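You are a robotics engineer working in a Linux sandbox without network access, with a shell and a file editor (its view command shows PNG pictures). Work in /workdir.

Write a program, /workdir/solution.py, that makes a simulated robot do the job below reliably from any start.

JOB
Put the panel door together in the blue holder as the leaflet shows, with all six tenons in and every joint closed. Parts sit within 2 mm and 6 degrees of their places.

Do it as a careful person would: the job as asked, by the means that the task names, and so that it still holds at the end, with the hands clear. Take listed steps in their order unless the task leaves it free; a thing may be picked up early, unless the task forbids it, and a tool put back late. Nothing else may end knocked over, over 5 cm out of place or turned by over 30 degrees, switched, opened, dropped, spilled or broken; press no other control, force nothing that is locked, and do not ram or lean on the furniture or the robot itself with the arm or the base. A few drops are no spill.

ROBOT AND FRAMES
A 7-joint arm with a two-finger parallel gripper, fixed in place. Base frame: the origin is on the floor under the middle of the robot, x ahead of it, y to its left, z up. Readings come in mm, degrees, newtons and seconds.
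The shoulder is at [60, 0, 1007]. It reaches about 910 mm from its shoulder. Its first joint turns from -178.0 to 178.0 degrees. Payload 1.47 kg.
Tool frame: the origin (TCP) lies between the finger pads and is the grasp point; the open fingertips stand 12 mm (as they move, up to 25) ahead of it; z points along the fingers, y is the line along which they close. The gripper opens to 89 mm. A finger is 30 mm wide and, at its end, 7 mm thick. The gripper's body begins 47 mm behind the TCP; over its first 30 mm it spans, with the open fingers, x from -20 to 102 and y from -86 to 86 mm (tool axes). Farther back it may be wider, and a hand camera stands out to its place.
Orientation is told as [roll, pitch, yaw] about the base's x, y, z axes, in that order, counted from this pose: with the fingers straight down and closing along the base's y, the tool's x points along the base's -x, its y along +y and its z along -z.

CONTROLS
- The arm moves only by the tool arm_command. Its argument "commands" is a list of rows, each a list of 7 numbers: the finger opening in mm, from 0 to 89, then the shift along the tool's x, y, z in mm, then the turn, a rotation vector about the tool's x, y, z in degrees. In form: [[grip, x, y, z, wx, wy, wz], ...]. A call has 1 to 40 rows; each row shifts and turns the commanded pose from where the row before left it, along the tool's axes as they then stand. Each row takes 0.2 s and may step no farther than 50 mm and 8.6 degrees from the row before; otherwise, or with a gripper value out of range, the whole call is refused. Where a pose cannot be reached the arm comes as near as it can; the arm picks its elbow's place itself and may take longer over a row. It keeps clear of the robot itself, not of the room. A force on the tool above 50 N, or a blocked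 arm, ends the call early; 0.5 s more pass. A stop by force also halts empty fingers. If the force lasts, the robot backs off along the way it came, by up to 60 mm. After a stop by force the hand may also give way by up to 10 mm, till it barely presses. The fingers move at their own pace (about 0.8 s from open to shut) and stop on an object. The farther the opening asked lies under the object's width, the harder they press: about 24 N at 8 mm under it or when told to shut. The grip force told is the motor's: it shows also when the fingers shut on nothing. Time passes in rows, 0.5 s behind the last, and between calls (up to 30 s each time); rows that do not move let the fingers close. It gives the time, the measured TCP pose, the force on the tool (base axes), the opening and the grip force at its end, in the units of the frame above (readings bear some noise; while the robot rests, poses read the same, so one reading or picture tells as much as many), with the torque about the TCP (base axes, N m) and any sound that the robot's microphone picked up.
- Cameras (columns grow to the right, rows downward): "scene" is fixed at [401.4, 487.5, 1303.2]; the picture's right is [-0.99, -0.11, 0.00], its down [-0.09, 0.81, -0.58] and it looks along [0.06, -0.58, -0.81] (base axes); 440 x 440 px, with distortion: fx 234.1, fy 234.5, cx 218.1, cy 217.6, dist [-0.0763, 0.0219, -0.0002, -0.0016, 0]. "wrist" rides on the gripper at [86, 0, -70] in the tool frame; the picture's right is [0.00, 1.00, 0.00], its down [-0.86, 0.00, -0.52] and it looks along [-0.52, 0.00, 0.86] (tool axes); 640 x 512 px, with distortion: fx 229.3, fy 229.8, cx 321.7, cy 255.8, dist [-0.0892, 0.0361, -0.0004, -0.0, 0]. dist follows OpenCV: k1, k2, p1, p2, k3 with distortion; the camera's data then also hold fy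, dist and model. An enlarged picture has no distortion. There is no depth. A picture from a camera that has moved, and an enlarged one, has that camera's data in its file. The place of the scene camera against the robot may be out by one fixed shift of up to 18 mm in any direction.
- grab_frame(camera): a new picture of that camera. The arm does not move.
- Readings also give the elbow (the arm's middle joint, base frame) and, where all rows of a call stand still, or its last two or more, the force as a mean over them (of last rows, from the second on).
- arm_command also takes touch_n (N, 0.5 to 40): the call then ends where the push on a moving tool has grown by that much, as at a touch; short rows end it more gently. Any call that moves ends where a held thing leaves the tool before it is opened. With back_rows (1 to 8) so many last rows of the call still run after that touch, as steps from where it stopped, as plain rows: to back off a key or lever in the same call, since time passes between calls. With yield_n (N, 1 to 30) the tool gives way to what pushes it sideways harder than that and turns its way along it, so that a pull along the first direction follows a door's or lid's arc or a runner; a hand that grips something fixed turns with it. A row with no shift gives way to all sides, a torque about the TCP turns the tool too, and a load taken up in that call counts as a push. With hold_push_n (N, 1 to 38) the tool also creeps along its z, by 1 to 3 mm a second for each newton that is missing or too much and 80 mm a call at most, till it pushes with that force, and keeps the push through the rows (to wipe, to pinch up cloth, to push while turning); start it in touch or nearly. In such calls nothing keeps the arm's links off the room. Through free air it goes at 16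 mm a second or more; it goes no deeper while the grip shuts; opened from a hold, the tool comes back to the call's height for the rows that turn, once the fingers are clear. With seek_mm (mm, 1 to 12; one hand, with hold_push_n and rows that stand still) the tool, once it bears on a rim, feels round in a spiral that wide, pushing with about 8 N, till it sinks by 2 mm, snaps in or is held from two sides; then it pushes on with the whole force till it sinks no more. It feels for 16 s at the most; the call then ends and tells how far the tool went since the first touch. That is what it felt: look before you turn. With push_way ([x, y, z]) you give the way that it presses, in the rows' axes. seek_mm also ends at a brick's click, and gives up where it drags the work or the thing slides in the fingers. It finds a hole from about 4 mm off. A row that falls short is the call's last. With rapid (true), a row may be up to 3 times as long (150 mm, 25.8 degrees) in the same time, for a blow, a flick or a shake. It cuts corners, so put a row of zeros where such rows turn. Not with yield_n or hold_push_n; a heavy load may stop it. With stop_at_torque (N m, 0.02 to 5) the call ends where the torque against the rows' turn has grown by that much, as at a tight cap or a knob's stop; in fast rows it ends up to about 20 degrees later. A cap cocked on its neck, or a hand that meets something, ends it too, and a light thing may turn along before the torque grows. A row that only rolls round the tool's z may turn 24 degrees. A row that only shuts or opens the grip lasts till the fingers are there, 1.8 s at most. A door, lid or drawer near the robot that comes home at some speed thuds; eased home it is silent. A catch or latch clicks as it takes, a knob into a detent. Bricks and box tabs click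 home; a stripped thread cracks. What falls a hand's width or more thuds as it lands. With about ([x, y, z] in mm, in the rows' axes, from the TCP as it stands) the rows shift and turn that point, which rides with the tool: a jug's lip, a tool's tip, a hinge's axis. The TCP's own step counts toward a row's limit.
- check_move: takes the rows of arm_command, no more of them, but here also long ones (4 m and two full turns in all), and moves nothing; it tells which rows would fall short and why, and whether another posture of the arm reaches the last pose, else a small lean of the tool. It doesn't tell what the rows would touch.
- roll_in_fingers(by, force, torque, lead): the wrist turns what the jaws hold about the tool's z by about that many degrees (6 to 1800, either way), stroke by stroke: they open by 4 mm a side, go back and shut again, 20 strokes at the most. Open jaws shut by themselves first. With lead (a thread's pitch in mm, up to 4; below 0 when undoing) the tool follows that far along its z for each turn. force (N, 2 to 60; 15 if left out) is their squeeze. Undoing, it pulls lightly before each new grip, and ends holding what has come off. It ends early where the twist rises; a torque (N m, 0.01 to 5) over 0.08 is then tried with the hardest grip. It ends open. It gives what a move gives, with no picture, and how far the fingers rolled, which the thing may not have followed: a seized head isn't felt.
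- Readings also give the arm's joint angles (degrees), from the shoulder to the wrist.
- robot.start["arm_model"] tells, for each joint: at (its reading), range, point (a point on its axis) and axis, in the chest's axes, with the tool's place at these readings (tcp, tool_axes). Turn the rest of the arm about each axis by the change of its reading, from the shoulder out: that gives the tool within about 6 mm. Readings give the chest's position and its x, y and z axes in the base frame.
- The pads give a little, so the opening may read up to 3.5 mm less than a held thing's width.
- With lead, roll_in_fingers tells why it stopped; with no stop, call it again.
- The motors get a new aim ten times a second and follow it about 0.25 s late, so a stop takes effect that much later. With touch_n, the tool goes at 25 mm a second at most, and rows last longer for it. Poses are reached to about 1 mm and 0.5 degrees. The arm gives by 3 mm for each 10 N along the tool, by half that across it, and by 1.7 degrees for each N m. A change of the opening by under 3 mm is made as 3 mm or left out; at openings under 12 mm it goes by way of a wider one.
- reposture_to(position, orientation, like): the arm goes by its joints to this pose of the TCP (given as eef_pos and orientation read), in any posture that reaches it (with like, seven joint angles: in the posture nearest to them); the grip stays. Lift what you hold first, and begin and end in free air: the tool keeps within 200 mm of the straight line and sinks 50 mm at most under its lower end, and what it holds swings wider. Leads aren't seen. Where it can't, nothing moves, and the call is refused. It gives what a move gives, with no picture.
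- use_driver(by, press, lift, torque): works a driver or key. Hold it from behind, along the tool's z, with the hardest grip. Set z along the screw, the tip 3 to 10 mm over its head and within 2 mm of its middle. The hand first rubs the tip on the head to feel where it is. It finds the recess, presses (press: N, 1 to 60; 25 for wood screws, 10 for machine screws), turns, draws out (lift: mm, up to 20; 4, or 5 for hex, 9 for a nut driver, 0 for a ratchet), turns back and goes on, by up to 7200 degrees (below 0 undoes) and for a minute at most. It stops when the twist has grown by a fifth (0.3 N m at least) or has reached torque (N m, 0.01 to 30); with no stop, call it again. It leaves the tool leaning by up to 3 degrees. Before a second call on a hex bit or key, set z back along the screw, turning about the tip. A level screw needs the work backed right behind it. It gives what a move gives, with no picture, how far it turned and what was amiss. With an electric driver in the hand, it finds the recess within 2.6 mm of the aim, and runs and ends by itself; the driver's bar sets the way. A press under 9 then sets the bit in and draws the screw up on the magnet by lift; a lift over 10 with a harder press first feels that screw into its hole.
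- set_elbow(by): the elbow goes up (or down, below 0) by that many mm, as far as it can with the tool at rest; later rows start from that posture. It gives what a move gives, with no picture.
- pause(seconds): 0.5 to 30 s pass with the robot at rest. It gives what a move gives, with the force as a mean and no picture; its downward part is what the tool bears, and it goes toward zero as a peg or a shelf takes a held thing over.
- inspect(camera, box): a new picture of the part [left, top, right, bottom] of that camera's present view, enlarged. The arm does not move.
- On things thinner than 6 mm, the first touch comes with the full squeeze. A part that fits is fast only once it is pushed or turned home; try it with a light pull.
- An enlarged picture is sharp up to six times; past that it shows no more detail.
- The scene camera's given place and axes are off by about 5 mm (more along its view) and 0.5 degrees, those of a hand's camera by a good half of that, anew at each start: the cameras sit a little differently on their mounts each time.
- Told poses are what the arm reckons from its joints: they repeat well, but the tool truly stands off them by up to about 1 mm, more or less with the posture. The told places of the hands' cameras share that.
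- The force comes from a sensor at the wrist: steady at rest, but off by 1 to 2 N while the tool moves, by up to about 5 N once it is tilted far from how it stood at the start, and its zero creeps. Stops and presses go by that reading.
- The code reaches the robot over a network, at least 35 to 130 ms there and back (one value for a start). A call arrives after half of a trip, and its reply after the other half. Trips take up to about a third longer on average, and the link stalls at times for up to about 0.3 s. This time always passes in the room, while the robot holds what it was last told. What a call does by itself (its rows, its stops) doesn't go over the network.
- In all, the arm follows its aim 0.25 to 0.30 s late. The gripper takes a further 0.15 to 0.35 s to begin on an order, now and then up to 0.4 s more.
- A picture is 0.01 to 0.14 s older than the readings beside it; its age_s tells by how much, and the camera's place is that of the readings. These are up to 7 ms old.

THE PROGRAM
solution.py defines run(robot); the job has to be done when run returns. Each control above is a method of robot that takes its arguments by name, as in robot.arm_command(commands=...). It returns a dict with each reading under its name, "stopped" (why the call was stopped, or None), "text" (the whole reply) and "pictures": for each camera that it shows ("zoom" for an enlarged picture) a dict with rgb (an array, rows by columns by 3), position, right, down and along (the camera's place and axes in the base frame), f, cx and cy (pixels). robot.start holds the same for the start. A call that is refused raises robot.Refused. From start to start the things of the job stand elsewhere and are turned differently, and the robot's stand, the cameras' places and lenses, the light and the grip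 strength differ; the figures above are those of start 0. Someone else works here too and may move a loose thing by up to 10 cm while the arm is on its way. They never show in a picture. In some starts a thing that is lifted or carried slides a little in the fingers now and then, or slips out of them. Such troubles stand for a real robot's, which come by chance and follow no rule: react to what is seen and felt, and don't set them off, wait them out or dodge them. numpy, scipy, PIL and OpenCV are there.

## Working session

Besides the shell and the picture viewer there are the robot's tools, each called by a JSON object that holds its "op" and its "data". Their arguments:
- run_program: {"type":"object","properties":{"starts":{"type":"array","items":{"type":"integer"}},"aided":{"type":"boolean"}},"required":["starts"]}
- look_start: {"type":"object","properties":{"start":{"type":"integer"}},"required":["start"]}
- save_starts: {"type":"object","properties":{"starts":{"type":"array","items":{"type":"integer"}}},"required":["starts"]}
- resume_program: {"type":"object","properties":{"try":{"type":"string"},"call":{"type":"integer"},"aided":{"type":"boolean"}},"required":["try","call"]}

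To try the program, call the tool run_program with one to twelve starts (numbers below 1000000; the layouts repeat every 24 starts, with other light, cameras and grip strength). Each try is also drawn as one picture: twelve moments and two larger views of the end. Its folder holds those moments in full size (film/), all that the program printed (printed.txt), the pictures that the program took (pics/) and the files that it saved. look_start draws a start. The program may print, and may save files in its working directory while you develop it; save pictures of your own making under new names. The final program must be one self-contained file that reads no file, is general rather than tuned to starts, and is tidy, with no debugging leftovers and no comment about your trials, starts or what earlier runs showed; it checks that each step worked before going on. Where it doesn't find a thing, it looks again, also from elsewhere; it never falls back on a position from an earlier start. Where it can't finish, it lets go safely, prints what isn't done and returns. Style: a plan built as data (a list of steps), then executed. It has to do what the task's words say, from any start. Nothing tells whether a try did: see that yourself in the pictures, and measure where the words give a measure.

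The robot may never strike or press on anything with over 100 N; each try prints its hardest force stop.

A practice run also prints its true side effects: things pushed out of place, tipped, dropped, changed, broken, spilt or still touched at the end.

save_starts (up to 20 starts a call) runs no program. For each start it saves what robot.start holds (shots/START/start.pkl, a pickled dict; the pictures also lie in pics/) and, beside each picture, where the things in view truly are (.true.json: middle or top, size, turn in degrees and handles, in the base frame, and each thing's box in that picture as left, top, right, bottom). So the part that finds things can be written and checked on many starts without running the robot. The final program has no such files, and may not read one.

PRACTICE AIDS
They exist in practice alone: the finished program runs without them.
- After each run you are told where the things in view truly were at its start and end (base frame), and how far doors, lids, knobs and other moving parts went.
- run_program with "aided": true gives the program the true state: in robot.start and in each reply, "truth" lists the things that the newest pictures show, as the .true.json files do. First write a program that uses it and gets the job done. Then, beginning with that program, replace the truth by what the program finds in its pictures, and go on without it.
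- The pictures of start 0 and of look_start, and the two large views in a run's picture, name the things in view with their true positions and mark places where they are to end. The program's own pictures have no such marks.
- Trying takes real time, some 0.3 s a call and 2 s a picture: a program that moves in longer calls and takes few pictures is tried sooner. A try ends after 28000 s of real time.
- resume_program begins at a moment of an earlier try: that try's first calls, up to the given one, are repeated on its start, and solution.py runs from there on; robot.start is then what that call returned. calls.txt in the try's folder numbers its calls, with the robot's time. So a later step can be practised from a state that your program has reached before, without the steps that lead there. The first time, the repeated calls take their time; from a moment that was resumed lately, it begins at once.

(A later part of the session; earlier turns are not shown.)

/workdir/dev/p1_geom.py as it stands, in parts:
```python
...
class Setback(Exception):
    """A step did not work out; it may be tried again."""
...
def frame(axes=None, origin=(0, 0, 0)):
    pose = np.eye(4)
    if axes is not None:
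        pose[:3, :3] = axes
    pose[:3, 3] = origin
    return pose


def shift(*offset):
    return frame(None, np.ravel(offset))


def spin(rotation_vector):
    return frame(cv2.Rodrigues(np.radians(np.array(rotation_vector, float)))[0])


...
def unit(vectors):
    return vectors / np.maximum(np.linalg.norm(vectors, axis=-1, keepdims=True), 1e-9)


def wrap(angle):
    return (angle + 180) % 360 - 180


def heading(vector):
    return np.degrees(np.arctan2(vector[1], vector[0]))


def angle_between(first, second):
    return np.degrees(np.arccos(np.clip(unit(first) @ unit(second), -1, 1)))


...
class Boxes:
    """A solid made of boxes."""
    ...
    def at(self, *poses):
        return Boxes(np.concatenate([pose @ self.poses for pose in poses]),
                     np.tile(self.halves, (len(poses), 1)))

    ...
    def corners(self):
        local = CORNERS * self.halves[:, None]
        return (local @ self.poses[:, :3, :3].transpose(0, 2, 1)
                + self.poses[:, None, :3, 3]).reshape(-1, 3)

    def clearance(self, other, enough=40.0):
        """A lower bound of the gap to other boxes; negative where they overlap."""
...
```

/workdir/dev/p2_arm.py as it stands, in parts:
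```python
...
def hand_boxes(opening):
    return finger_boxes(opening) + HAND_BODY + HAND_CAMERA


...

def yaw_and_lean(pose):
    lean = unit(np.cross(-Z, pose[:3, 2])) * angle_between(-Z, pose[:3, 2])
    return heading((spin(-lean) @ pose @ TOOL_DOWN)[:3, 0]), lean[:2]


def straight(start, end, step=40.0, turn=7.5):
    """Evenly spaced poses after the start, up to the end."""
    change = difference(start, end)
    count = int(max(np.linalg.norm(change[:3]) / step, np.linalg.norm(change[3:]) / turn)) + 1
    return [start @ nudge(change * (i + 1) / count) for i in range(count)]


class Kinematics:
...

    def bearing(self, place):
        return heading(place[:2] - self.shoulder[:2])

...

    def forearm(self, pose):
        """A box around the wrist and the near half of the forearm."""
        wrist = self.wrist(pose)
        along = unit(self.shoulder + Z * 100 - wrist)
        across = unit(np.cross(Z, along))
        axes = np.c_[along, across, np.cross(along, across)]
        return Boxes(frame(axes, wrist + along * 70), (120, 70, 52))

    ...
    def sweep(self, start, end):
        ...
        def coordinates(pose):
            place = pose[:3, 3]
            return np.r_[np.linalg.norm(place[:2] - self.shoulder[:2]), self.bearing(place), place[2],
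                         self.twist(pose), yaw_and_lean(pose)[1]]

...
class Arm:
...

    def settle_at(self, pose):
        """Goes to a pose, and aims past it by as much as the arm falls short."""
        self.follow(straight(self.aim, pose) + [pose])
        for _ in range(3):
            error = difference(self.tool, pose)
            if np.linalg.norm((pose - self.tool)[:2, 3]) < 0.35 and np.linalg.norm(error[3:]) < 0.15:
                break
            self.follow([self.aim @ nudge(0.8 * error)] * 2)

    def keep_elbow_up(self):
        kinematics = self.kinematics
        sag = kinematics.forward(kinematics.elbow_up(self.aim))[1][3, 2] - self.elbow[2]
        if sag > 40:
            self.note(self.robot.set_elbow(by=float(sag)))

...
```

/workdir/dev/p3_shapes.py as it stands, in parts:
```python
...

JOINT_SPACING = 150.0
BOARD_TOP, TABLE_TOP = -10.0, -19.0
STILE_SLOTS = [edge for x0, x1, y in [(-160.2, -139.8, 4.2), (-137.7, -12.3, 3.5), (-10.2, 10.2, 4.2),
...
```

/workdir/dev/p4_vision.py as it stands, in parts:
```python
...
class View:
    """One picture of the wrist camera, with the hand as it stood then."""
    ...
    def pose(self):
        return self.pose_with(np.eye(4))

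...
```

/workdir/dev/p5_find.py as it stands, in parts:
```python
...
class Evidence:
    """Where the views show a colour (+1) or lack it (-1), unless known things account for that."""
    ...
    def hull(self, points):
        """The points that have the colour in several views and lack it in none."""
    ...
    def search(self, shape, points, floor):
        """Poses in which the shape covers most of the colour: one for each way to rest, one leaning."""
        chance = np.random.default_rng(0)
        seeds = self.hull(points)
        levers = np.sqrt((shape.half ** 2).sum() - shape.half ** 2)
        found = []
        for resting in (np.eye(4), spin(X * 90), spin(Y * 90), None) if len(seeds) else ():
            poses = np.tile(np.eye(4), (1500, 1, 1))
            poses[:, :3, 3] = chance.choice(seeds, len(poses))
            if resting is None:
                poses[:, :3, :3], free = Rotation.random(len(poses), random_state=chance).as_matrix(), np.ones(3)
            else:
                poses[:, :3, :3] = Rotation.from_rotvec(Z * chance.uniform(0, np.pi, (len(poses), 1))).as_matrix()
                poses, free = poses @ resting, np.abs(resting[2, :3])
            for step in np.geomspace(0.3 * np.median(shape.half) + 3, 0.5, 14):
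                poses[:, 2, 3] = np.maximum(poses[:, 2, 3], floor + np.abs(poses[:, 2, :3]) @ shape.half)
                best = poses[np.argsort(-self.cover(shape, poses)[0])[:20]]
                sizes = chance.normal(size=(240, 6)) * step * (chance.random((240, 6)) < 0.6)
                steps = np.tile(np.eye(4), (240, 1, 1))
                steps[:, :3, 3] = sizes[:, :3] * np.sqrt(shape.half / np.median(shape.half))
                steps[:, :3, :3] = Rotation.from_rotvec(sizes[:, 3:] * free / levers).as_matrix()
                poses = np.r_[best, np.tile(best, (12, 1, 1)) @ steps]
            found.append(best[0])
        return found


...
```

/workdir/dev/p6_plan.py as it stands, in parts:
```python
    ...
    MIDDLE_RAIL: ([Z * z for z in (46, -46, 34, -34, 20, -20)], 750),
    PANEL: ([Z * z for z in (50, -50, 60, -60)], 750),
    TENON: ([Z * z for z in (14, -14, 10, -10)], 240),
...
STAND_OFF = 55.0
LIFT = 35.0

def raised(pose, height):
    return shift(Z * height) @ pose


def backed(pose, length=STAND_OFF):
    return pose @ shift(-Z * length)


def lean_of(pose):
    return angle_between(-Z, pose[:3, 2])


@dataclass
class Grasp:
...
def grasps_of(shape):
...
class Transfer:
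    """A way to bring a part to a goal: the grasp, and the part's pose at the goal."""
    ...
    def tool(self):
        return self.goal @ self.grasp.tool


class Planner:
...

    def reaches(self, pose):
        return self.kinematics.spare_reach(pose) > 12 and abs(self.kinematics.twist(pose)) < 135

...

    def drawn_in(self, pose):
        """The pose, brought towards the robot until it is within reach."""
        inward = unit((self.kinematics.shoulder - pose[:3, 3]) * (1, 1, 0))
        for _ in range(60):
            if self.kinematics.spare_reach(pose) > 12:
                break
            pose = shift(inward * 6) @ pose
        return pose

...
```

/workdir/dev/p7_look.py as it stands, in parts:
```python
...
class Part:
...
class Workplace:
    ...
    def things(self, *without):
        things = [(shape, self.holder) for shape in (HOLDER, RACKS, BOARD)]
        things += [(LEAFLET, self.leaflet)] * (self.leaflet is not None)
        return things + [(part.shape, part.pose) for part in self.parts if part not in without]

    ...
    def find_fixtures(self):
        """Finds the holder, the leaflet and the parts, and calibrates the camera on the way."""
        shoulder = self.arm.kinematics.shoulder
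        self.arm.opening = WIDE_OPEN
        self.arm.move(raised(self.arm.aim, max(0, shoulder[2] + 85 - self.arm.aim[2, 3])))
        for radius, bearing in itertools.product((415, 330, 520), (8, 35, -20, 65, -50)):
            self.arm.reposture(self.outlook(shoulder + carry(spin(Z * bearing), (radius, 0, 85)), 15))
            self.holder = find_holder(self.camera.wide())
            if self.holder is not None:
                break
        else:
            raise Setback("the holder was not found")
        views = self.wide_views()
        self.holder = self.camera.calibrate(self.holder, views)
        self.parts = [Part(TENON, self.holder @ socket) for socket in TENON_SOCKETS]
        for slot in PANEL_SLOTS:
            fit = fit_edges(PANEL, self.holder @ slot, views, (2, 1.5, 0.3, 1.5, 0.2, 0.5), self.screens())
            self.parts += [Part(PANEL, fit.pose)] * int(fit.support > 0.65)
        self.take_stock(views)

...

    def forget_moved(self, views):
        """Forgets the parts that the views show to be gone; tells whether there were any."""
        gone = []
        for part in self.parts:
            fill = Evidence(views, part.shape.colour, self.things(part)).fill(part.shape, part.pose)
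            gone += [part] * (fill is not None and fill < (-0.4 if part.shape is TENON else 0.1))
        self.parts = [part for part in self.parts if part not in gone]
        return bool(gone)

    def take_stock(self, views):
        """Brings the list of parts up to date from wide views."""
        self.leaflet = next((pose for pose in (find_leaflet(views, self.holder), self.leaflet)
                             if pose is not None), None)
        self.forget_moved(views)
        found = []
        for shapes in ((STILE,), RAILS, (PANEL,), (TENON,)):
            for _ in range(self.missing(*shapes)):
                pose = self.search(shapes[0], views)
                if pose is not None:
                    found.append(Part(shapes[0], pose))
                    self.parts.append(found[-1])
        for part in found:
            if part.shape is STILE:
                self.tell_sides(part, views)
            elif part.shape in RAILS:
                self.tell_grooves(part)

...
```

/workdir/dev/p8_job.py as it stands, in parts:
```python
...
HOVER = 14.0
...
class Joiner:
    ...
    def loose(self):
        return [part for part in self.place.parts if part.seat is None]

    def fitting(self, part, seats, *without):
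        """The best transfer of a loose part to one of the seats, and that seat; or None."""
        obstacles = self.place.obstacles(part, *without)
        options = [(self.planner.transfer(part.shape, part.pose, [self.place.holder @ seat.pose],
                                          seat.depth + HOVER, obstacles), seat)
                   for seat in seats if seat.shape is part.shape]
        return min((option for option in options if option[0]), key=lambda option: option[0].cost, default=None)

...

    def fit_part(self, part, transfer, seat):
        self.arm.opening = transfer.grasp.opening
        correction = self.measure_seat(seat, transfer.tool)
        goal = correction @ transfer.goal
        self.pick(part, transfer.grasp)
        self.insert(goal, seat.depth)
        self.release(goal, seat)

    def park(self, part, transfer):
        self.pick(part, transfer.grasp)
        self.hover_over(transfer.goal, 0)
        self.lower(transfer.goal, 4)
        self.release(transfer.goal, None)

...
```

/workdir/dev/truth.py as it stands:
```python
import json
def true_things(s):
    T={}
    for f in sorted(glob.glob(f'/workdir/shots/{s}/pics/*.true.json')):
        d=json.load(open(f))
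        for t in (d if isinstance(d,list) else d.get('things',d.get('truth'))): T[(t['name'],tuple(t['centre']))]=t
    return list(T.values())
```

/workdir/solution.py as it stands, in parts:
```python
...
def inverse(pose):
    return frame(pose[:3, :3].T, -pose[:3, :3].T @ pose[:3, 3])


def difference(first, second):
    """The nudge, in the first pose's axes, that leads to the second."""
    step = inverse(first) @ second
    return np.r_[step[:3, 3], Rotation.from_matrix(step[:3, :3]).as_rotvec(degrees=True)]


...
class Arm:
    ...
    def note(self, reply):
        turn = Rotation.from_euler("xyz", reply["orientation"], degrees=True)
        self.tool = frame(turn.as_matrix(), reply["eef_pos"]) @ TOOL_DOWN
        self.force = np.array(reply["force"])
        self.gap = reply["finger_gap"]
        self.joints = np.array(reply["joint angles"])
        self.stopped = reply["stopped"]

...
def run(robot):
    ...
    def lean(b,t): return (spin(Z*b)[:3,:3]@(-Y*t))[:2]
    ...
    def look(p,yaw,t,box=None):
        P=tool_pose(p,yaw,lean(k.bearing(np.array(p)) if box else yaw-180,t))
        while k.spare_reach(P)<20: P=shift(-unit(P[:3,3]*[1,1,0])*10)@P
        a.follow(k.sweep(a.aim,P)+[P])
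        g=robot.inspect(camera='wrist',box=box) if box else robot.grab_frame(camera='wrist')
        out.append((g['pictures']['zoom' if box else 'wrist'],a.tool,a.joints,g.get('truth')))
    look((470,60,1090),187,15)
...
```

```bash
cd /workdir/dev; python - <<'E'
s=open('p2_arm.py').read()
a=s.index('def yaw_and_lean'); b=s.index('def straight')
s=s[:a]+'''def yaw_of(tools):
    return np.degrees(np.arctan2(-tools[..., 1, 0] - tools[..., 0, 1], tools[..., 1, 1] - tools[..., 0, 0]))


def lean_of(tools):
    return np.degrees(np.arccos(np.clip(-tools[..., 2, 2], -1, 1)))


'''+s[b:]
a=s.index('    def bearing'); b=s.index('    def forearm')
s=s[:a]+'''    def bearing(self, places):
        return heading(places[..., :2] - self.shoulder[:2])

    def twist(self, tools):
        """The tool's yaw, counted from where its camera faces away from the robot."""
        return wrap(yaw_of(tools) - self.bearing(tools[..., :3, 3]) - 180)

    def wrist(self, tools):
        along = tools[..., :3, 2]
        hub = tools[..., :3, 3] - along * self.wrist_back
        inward = self.shoulder - hub
        return hub + unit(inward - along * (inward * along).sum(-1, keepdims=True)) * self.wrist_aside

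    def spare_reach(self, tools):
        length = np.linalg.norm(self.wrist(tools) - self.shoulder, axis=-1)
        return np.minimum(self.span - length, length - 170)

'''+s[b:]
s=s.replace('''            return np.r_[np.linalg.norm(place[:2] - self.shoulder[:2]), self.bearing(place), place[2],
                         self.twist(pose), yaw_and_lean(pose)[1]]''','''            lean = unit(np.cross(-Z, pose[:3, 2])) * lean_of(pose)
            return np.r_[np.linalg.norm(place[:2] - self.shoulder[:2]), self.bearing(place), place[2],
                         self.twist(pose), lean[:2]]''')
open('p2_arm.py','w').write(s)
s=open('p1_geom.py').read()
s=s.replace('''def heading(vector):
    return np.degrees(np.arctan2(vector[1], vector[0]))''','''def heading(vectors):
    return np.degrees(np.arctan2(vectors[..., 1], vectors[..., 0]))''')
open('p1_geom.py','w').write(s)

s=open('p6_plan.py').read()
s=s.replace('''def lean_of(pose):
    return angle_between(-Z, pose[:3, 2])


''','')
s=s.replace("PANEL: ([Z * z for z in (50, -50, 60, -60)], 750),","PANEL: ([np.array([x, 0, z]) for x in (0, 30, -30) for z in (52, -52, 62, -62)], 700),")
a=s.index('    def reaches'); b=s.index('    def drawn_in')
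s=s[:a]+'''    def reaches(self, tools):
        return (self.kinematics.spare_reach(tools) > 12) & (np.abs(self.kinematics.twist(tools)) < 135)

    def room(self, tool, carried, obstacles):
        """The clearance of the arm's end, with the boxes that ride on the tool."""
        return (carried.at(tool) + self.kinematics.forearm(tool)).clearance(obstacles)

    def posture_costs(self, shape, pose, rise):
        """For each grasp, how awkward it is to hold a part so; infinite beyond the arm's reach."""
        grasps = grasps_of(shape)
        tools = pose @ np.array([grasp.tool for grasp in grasps])
        levers = np.linalg.norm(np.array([grasp.contact for grasp in grasps]) @ pose[:2, :3].T, axis=1)
        costs = ((lean_of(tools) / 35) ** 2 + levers * shape.half.prod() / 1e6
                 + np.abs(self.kinematics.twist(tools)) / 600)
        within = self.reaches(np.array([tools, raised(tools, rise), backed(tools)])).all(0)
        return np.where(within & (lean_of(tools) < 62), costs, np.inf)

    def tightness(self, tool, grasp, obstacles, rise):
        """The cost of little room for the hand at a grasp, on coming and on leaving."""
        opened, closed = hand_boxes(grasp.opening), hand_boxes(grasp.width)
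        room = np.inf
        for stop, hand in [(tool, opened + closed), (backed(tool, STAND_OFF / 2), opened), (backed(tool), opened),
                           (raised(tool, rise / 2), closed), (raised(tool, rise), closed)]:
            room = min(room, self.room(stop, hand, obstacles))
            if room < 2:
                return np.inf
        return 0.3 * max(0, 7 - room)

    def transfer(self, shape, pose, goals, rise, obstacles):
        """The best transfer of a part to one of the goals, which it enters from `rise` above; or None."""
        grasps = grasps_of(shape)
        goals = [goal @ turn for goal in goals for turn in shape.symmetries]
        costs = (np.array([grasp.cost for grasp in grasps]) + self.posture_costs(shape, pose, LIFT) / 2
                 + np.array([self.posture_costs(shape, goal, rise) for goal in goals]))
        best, picks = Transfer(None, None, np.inf), {}
        for i, j in zip(*np.unravel_index(np.argsort(costs, axis=None), costs.shape)):
            if costs[i, j] >= best.cost - 0.05:
                break
            if j not in picks:
                picks[j] = self.tightness(pose @ grasps[j].tool, grasps[j], obstacles, LIFT)
            cost = costs[i, j] + picks[j]
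            if cost < best.cost:
                cost += self.tightness(goals[i] @ grasps[j].tool, grasps[j], obstacles, rise)
            if cost < best.cost:
                best = Transfer(grasps[j], goals[i], cost)
        return best if best.grasp else None

'''+s[b:]
s=s.replace('''def raised(pose, height):
    return shift(Z * height) @ pose


def backed(pose, length=STAND_OFF):
    return pose @ shift(-Z * length)''','''def raised(poses, height):
    return shift(Z * height) @ poses


def backed(tools, length=STAND_OFF):
    return tools @ shift(-Z * length)''')
open('p6_plan.py','w').write(s)

s=open('p8_job.py').read()
a=s.index('    def fitting'); b=s.index('    def fit_part')
s=s[:a]+'''    def fitting(self, shape, pose, seat, obstacles):
        """The best transfer of a part to a seat, or None."""
        if seat.shape is not shape:
            return None
        return self.planner.transfer(shape, pose, [self.place.holder @ seat.pose], seat.depth + HOVER, obstacles)

    def parking(self, part, seats):
        """A transfer to a free spot of the board from where the part can go to one of the seats, if any are given."""
        shape, holder = part.shape, self.place.holder
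        obstacles = self.place.obstacles(part)
        standing = Boxes(*(values[obstacles.corners()[:, 2].reshape(-1, 8).max(1) > holder[2, 3] - 5]
                           for values in (obstacles.poses, obstacles.halves)))
        for resting in RESTING:
            poses = [holder @ shift(x, y, BOARD_TOP + np.abs(resting[2, :3]) @ shape.half) @ spin(Z * yaw) @ resting
                     for x in range(-360, 361, 40) for y in range(-200, 81, 20) for yaw in (0, 90)]
            rooms = [shape.hull.at(pose).clearance(standing + shape.hull.at(part.pose), 45)
                     - np.linalg.norm(pose[:2, 3] - self.arm.kinematics.shoulder[:2]) / 100 for pose in poses]
            for index in np.argsort(rooms)[::-1][:12:2]:
                turns = (0, 45, 90, 135, 180, 225, 270, 315) if resting is RESTING[0] else (0, 180)
                goals = [frame((spin(Z * turn) @ poses[index])[:3, :3], poses[index][:3, 3]) for turn in turns]
                goals = [goal for goal in goals if shape.hull.at(goal).clearance(standing) > 8]
                transfer = goals and self.planner.transfer(shape, part.pose, goals, HOVER, obstacles)
                if transfer and (not seats or any(self.fitting(shape, transfer.goal, seat, obstacles) for seat in seats)):
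                    return transfer
        return None

    def advance(self, seats):
        """Fits one part into one of the seats, or moves a part so that this becomes possible."""
        parts = [part for part in self.loose() if any(seat.shape is part.shape for seat in seats)]
        if not parts:
            raise Setback(f"no {seats[0].shape.name} is in sight")
        transfers = [[self.fitting(part.shape, part.pose, seat, self.place.obstacles(part)) for seat in seats]
                     for part in parts]
        costs = np.array([[transfer.cost if transfer else np.inf for transfer in row] for row in transfers])
        # Awkward seats and awkward parts go first, while there is most room; spare parts may wait.
        pairs = [(column.argmin(), j) for j, column in enumerate(costs.T)]
        if len(parts) <= len(seats) or np.isinf(costs).all():
            pairs += [(i, row.argmin()) for i, row in enumerate(costs)]
        tried = []
        for i, j in sorted(pairs, key=lambda pair: -costs[pair]):
            if transfers[i][j]:
                return self.fit_part(parts[i], transfers[i][j], seats[j])
            if np.isinf(costs[i]).all() and i not in tried:
                tried.append(i)
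                if transfer := self.parking(parts[i], seats):
                    return self.park(parts[i], transfer)
        for part, other, seat in itertools.product(parts, self.loose(), seats):
            if other is not part and self.fitting(part.shape, part.pose, seat, self.place.obstacles(part, other)):
                if transfer := self.parking(other, ()):
                    return self.park(other, transfer)
        raise Setback(f"no {parts[0].shape.name} can be taken as it lies")

'''+s[b:]
open('p8_job.py','w').write(s)
s=open('p5_find.py').read()
s=s.replace("for resting in (np.eye(4), spin(X * 90), spin(Y * 90), None) if len(seeds) else ():","for resting in [*RESTING, None] if len(seeds) else ():")
open('p5_find.py','w').write(s)
s=open('p3_shapes.py').read()
s=s.replace("JOINT_SPACING = 150.0\n","RESTING = [np.eye(4), spin(Y * 90), spin(X * 90)]\nJOINT_SPACING = 150.0\n")
open('p3_shapes.py','w').write(s)
E
(python t8.py 0 1 2 3 4 5 6 7 8 9 10 11 > /tmp/a.txt 2>&1 &); python t8.py 12 13 14 15 16 17 18 19 20 21 22 23 > /tmp/b.txt 2>&1; sleep 20; cat /tmp/a.txt /tmp/b.txt | sed 's/ten w8 l0\/0 t[-0-9]*\/[-0-9]* c1\.[0-9]/T/g'
```

```text
0 7s end w40 l45/45 t46/-20 c4.8 | PARK end w40 l15/15 t-2/0 c1.7 | mid w20 l30/30 t-59/83 c1.5 | pan w6 l45/45 t-66/88 c3.2 | pan w6 l30/30 t-71/77 c1.5 | ten w8 l15/15 t55/70 c3.3 | T | T
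1 7s mid w40 l30/30 t-20/-7 c2.3 | PARK end w20 l51/15 t-29/94 c2.2 | end w20 l60/30 t-93/-82 c4.1 | end w40 l15/15 t33/-19 c1.4 | pan w6 l45/45 t-66/88 c3.2 | pan w6 l30/30 t-71/77 c1.5 | ten w8 l15/15 t51/70 c3.3 | T | T
2 5s T | T | T
3 5s mid w20 l45/45 t63/87 c2.9 | T | T | T
4 4s T | T | T
5 7s PARK mid w40 l30/60 t-17/86 c7.2 | T | T | T
6 6s mid w40 l30/30 t-20/-2 c2.3 | PARK end w40 l45/45 t-23/-86 c6.7 | T | T | T
7 6s PARK end w40 l45/45 t-38/-43 c6.7 | T | T | T
8 5s end w20 l30/30 t-19/96 c1.4 | mid w20 l30/30 t33/83 c1.4 | pan w6 l45/45 t-66/88 c3.2 | pan w6 l30/30 t-71/77 c1.5 | ten w8 l15/15 t55/70 c3.3 | T | T
9 7s end w20 l30/30 t52/-103 c1.5 | T | T | T
10 5s T | T | T
11 5s T | T | T
12 8s T | T | T
13 4s T | T | T
14 8s T | T | T
15 5s T | T | T
16 5s end w20 l30/30 t37/93 c1.5 | T | T | T
17 5s end w20 l30/30 t-53/-103 c1.5 | T | T | T
18 5s end w20 l45/45 t-12/76 c3.0 | T | T | T
19 6s ten w20 l0/0 t-37/-22 c2.6 | mid w40 l30/30 t-16/-8 c2.3 | end w40 l15/15 t-19/7 c1.4 | T | T | T
20 5s mid w20 l45/45 t-28/84 c3.5 | T | T | T
21 6s mid w40 l15/15 t28/-14 c1.4 | T | T | T
22 7s T | T | T
23 4s mid w20 l45/45 t48/73 c2.9 | T | T | T
```

```bash
cd /workdir/dev; cat > debug.py <<'E'


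# ======== development harness (not part of the final program)
import pickle, time, sys, traceback
np.set_printoptions(precision=2, suppress=True, linewidth=200)
_LOG = []; _FITS = []; _N = [0, 0.0]; _TRUTH = {}; _PIC = {}
def _log(*a):
    line = '%03d %5.0f ' % tuple(_N) + ' '.join(str(x) for x in a)
    with open('log.txt', 'a') as f: f.write(line + '\n')
class _Robot:
    def __init__(s, r): s._r = r; s.start = r.start; s.Refused = r.Refused
    def __getattr__(s, name):
        def call(**k):
            _N[0] += 1
            try: out = getattr(s._r, name)(**k)
            except s.Refused as e:
                _log('REFUSED', name, e); raise
            _N[1] = out.get('clock', _N[1])
            for p in (out.get('pictures') or {}).values(): p['call'] = _N[0]
            if out.get('truth'): _TRUTH['now'] = out['truth']
            if name in ('set_elbow',): _log(name, k, out['joint angles'])
            if out.get('stopped'): _log('  stop:', out['stopped'][:150], np.array(out['force']), 'gap', out['finger_gap'])
            for w in ('thud', 'click', 'sound', 'crack'):
                if w in out['text'] and name != 'inspect': _log('  SOUND', [l for l in out['text'].split('\n') if w in l][:1]); break
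            return out
        return call
_vi = View.__init__
def _vinit(s, picture, tool, opening, camera):
    _vi(s, picture, tool, opening, camera); s.meta = {k: v for k, v in picture.items() if k != 'rgb'}; s.opening = opening
View.__init__ = _vinit
_fe = fit_edges
def fit_edges(shape, pose, views, spread, screens=Boxes(), axes=None):
    f = _fe(shape, pose, views, spread, screens, axes); who = sys._getframe(1).f_code.co_name
    if who == '<listcomp>': who = sys._getframe(2).f_code.co_name
    a = pose if axes is None else axes
    d = difference(a, f.pose @ inverse(pose) @ a)
    if who not in ('find_holder', 'find_leaflet', 'search'):
        _log('  fit', who, shape.name, [v.meta.get('call') for v in views][-3:], d, 'sup %.2f n %d' % (f.support, f.points))
    _FITS.append(dict(who=who, name=shape.name, edges=shape.edges, solid=(shape.solid.poses, shape.solid.halves), pose=pose, spread=spread, axes=axes,
                      screens=(screens.poses, screens.halves), views=[(v.meta, v.tool, v.opening) for v in views], mount=views[0].camera.mount,
                      tint=views[0].camera.board_tint, result=f.pose, support=f.support, n=_N[0]))
    return f
def _wrap(cls, name, after):
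    g = getattr(cls, name)
    def h(s, *a, **k):
        r = g(s, *a, **k); after(s, r, *a, **k); return r
    setattr(cls, name, h)
def _before(cls, name, fn):
    g = getattr(cls, name)
    def h(s, *a, **k):
        fn(s, *a, **k); return g(s, *a, **k)
    setattr(cls, name, h)
def _pp(p): return '%s@%s yaw%.0f tilt%.1f' % (p.shape.name, p.pose[:3, 3].round(1), heading(p.pose[:3, 0]), angle_between(p.pose[:3, 2], Z))
_before(Joiner, 'fit_part', lambda s, p, t, seat: _log('FIT', _pp(p), '->', seat.pose[:3, 3], 'w%d lean %.0f/%.0f cost %.1f' % (t.grasp.width, lean_of(p.pose @ t.grasp.tool), lean_of(t.tool), t.cost), t.grasp.contact))
_before(Joiner, 'park', lambda s, p, t: _log('PARK', _pp(p), '->', t.goal[:3, 3], 'w%d lean %.0f/%.0f cost %.1f' % (t.grasp.width, lean_of(p.pose @ t.grasp.tool), lean_of(t.tool), t.cost)))
_wrap(Joiner, 'lower', lambda s, r, goal, force: _log('  lower: above %.2f' % r, 'off', (s.arm.tool @ s.grip - goal)[:2, 3], 'F', s.arm.force))
_wrap(Joiner, 'pick', lambda s, r, p, g: _log('  picked gap', s.arm.gap, 'F', s.arm.force, 'q', s.arm.joints.round()))
_wrap(Arm, 'settle_at', lambda s, r, p: _log('  settled', (s.tool - p)[:3, 3], difference(p, s.tool)[3:], 'bias', (s.aim - p)[:3, 3], 'q', s.joints.round()))
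_wrap(Workplace, 'take_stock', lambda s, r, v: _log('STOCK', s.holder[:3, 3], s.leaflet is not None, [_pp(p) for p in s.parts if p.seat is None and (p.shape is not TENON or p.pose[2, 2] < 0.99)], len(s.parts)))
_ev = edge_votes
def edge_votes(*a):
    r = _ev(*a); _log('  votes', r); return r
_fi = Evidence.fill
def _fill(s, shape, pose):
    r = _fi(s, shape, pose)
    if r is not None and r < 0.3 and sys._getframe(1).f_code.co_name == 'forget_moved': _log('  fill', shape.name, pose[:3, 3].round(), round(r, 2))
    return r
Evidence.fill = _fill
_si = Setback.__init__
def _sinit(s, *a): _log('SETBACK', *a); _si(s, *a)
Setback.__init__ = _sinit
_run = run
def run(robot):
    t0 = time.time()
    try: _run(_Robot(robot))
    except Exception:
        _log(traceback.format_exc()); print(traceback.format_exc()[-600:])
    pickle.dump(_FITS, open('fits.pkl', 'wb')); _log('END real %.0f cpu %.0f' % (time.time() - t0, time.process_time()))
E
cat > build.sh <<'E'
#!/bin/bash
cd /workdir/dev; cat p[0-9]_*.py > ../solution.py
if [ "$1" != final ]; then cat debug.py >> ../solution.py; fi
python -m pyflakes ../solution.py 2>/dev/null | head; python -m py_compile ../solution.py && wc -l ../solution.py
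E
chmod +x build.sh; ./build.sh
```

```text
1580 ../solution.py
```

{"op": "run_program", "data": {"starts": [12]}}

```text
start 12: the program ran to its end; ended at 21 s after 16 calls; force stops 0; side effects: none; picture: runs/011_start12/film.png
truly, at the start (base frame, mm): door stile middle [510.0, 30.0, 769.0], turned -90.0 degrees; door stile middle [435.0, 30.0, 769.0], turned -90.0 degrees; end rail middle [518.0, 383.0, 811.0], turned 99.0 degrees; middle rail middle [635.0, 270.0, 811.0], turned -174.0 degrees; end rail middle [614.0, 410.0, 811.0], turned -164.0 degrees; loose tenon middle [420.0, 365.0, 767.0], turned -90.0 degrees; loose tenon middle [420.0, 315.0, 767.0], turned -90.0 degrees; loose tenon middle [420.0, 265.0, 767.0], turned -90.0 degrees; loose tenon middle [475.0, 365.0, 767.0], turned -90.0 degrees; loose tenon middle [475.0, 315.0, 767.0], turned -90.0 degrees; loose tenon middle [475.0, 265.0, 767.0], turned -90.0 degrees; door panel middle [482.0, -270.0, 818.0], turned -90.0 degrees; door panel middle [582.0, -270.0, 818.0], turned -90.0 degrees; door parts board middle [545.0, 30.0, 755.0], turned -90.0 degrees; door holder middle [605.0, 30.0, 763.0], turned -90.0 degrees
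truly, at the end (base frame, mm): door stile middle [510.0, 30.0, 769.0], turned -90.0 degrees; door stile middle [435.0, 30.0, 769.0], turned -90.0 degrees; end rail middle [518.0, 383.0, 811.0], turned 99.0 degrees; middle rail middle [635.0, 270.0, 811.0], turned -174.0 degrees; end rail middle [614.0, 410.0, 811.0], turned -164.0 degrees; loose tenon middle [420.0, 365.0, 767.0], turned -90.0 degrees; loose tenon middle [420.0, 315.0, 767.0], turned -90.0 degrees; loose tenon middle [420.0, 265.0, 767.0], turned -90.0 degrees; loose tenon middle [475.0, 365.0, 767.0], turned -90.0 degrees; loose tenon middle [475.0, 315.0, 767.0], turned -90.0 degrees; loose tenon middle [475.0, 265.0, 767.0], turned -90.0 degrees; door panel middle [482.0, -270.0, 818.0], turned -90.0 degrees; door panel middle [582.0, -270.0, 818.0], turned -90.0 degrees; blue t-shirt middle [612.0, -532.0, 758.0], its own corners (two of the hem, then the upper outer ends) [[462.0, -647.0, 742.0], [545.0, -521.0, 765.0], [495.0, -594.0, 746.0], [374.0, -567.0, 747.0]], the middle of its top edge [476.0, -405.0, 742.0], 25% lying open
^^
  File "solution.py", line 1156, in find_fixtures
    self.take_stock(views)
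    ~~~~~~~~~~~~~~~^^^^^^^
  File "solution.py", line 1548, in h
    r = g(s, *a, **k); after(s, r, *a, **k); return r
  File "solution.py", line 1174, in take_stock
    self.forget_moved(views)
    ~~~~~~~~~~~~~~~~~^^^^^^^
  File "solution.py", line 1166, in forget_moved
    gone += [part] * (fill is not None and fill < (-0.4 if part.shape is TENON else 0.1))
            ~~~~~~~^~~~~~~~~~~~~~~~~~~~~~~~~~~~~~~~~~~~~~~~~~~~~~~~~~~~~~~~~~~~~~~~~~~~~~
TypeError: can't multiply sequence by non-int of type 'numpy.bool'
```

```bash
cd /workdir/dev; python - <<'E'
s=open('p7_look.py').read()
s=s.replace('''            gone += [part] * (fill is not None and fill < (-0.4 if part.shape is TENON else 0.1))
''','''            if fill is not None and fill < (-0.4 if part.shape is TENON else 0.1):
                gone.append(part)
''')
s=s.replace('''            self.parts += [Part(PANEL, fit.pose)] * int(fit.support > 0.65)
''','''            if fit.support > 0.65:
                self.parts.append(Part(PANEL, fit.pose))
''')
s=s.replace('''        things += [(LEAFLET, self.leaflet)] * (self.leaflet is not None)
''','''        if self.leaflet is not None:
            things.append((LEAFLET, self.leaflet))
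''')
open('p7_look.py','w').write(s)
E
./build.sh; cat ../runs/011_start12/log.txt | head -20
```

```text
1583 ../solution.py
015    20   fit calibrate assembly [11, 13, 15] [-0.34 -1.72  0.61  0.   -0.   -0.26] sup 0.89 n 1652
016    20   fit calibrate open fingers [16] [ 0.92 -0.66 -1.53  0.01  0.   -0.  ] sup 0.99 n 104
016    20   fit calibrate assembly [11, 13, 15] [ 0.75 -0.14 -1.7   0.   -0.   -0.1 ] sup 0.89 n 1617
016    20   fit calibrate open fingers [16] [-0.01 -0.03 -0.01  0.    0.   -0.  ] sup 1.00 n 104
016    20   fit calibrate assembly [11, 13, 15] [ 0.05  0.01 -0.03  0.   -0.   -0.01] sup 0.89 n 1616
016    20   fit find_fixtures panel [11, 13, 15] [ 0.17 -0.1   0.02  2.32 -0.01 -0.02] sup 0.82 n 412
016    20   fit find_fixtures panel [11, 13, 15] [ 0.26 -0.27  0.09  2.54  0.01 -0.1 ] sup 0.96 n 407
016    20 Traceback (most recent call last):
  File "solution.py", line 1577, in run
    try: _run(_Robot(robot))
         ~~~~^^^^^^^^^^^^^^^
  File "solution.py", line 1498, in run
    undone = Joiner(robot).work()
  File "solution.py", line 1482, in work
    self.place.find_fixtures()
    ~~~~~~~~~~~~~~~~~~~~~~~~^^
  File "solution.py", line 1156, in find_fixtures
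    self.take_stock(views)
    ~~~~~~~~~~~~~~~^^^^^^^
  File "solution.py", line 1548, in h
```

{"op": "run_program", "data": {"starts": [12]}}

```text
start 12: the program ran to its end; ended at 1039 s after 494 calls; force stops 0; side effects: none; picture: runs/012_start12/film.png
truly, at the start (base frame, mm): door stile middle [510.0, 30.0, 769.0], turned -90.0 degrees; door stile middle [435.0, 30.0, 769.0], turned -90.0 degrees; end rail middle [518.0, 383.0, 811.0], turned 99.0 degrees; middle rail middle [635.0, 270.0, 811.0], turned -174.0 degrees; end rail middle [614.0, 410.0, 811.0], turned -164.0 degrees; loose tenon middle [420.0, 365.0, 767.0], turned -90.0 degrees; loose tenon middle [420.0, 315.0, 767.0], turned -90.0 degrees; loose tenon middle [420.0, 265.0, 767.0], turned -90.0 degrees; loose tenon middle [475.0, 365.0, 767.0], turned -90.0 degrees; loose tenon middle [475.0, 315.0, 767.0], turned -90.0 degrees; loose tenon middle [475.0, 265.0, 767.0], turned -90.0 degrees; door panel middle [482.0, -270.0, 818.0], turned -90.0 degrees; door panel middle [582.0, -270.0, 818.0], turned -90.0 degrees; door parts board middle [545.0, 30.0, 755.0], turned -90.0 degrees; door holder middle [605.0, 30.0, 763.0], turned -90.0 degrees
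truly, at the end (base frame, mm): door stile middle [605.0, 30.0, 779.0], turned -90.0 degrees; door stile middle [435.0, 30.0, 769.0], turned -90.0 degrees; end rail middle [605.0, 180.0, 861.0], turned -90.0 degrees; middle rail middle [605.0, 31.0, 861.0], turned -90.0 degrees; end rail middle [605.0, -119.0, 861.0], turned 90.0 degrees; loose tenon middle [420.0, 265.0, 767.0], turned -90.0 degrees; loose tenon middle [473.0, 365.0, 767.0], turned -90.0 degrees; loose tenon middle [474.0, 265.0, 767.0], turned -90.0 degrees; door panel middle [605.0, -44.0, 861.0], turned -90.0 degrees; door panel middle [606.0, 106.0, 861.0], turned 90.0 degrees; door parts board middle [545.0, 30.0, 755.0], turned -90.0 degrees
Setback: the tenon was missed.
Setback: the tenon is not where it was.
Setback: the tenon was missed.
Setback: the tenon was missed.
Setback: no tenon is in sight.
Setback: no tenon is in sight.
Setback: no tenon is in sight.
Setback: no tenon is in sight.
Setback: no tenon is in sight.
Setback: the tenon is not where it was.
Setback: no tenon can be taken as it lies.
Setback: no tenon can be taken as it lies.
Setback: no tenon can be taken as it lies.
Setback: the tenon is not where it was.
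Setback: no tenon can be taken as it lies.
Not done: three tenons into the rails.
Not done: upper stile onto the tenons.
```

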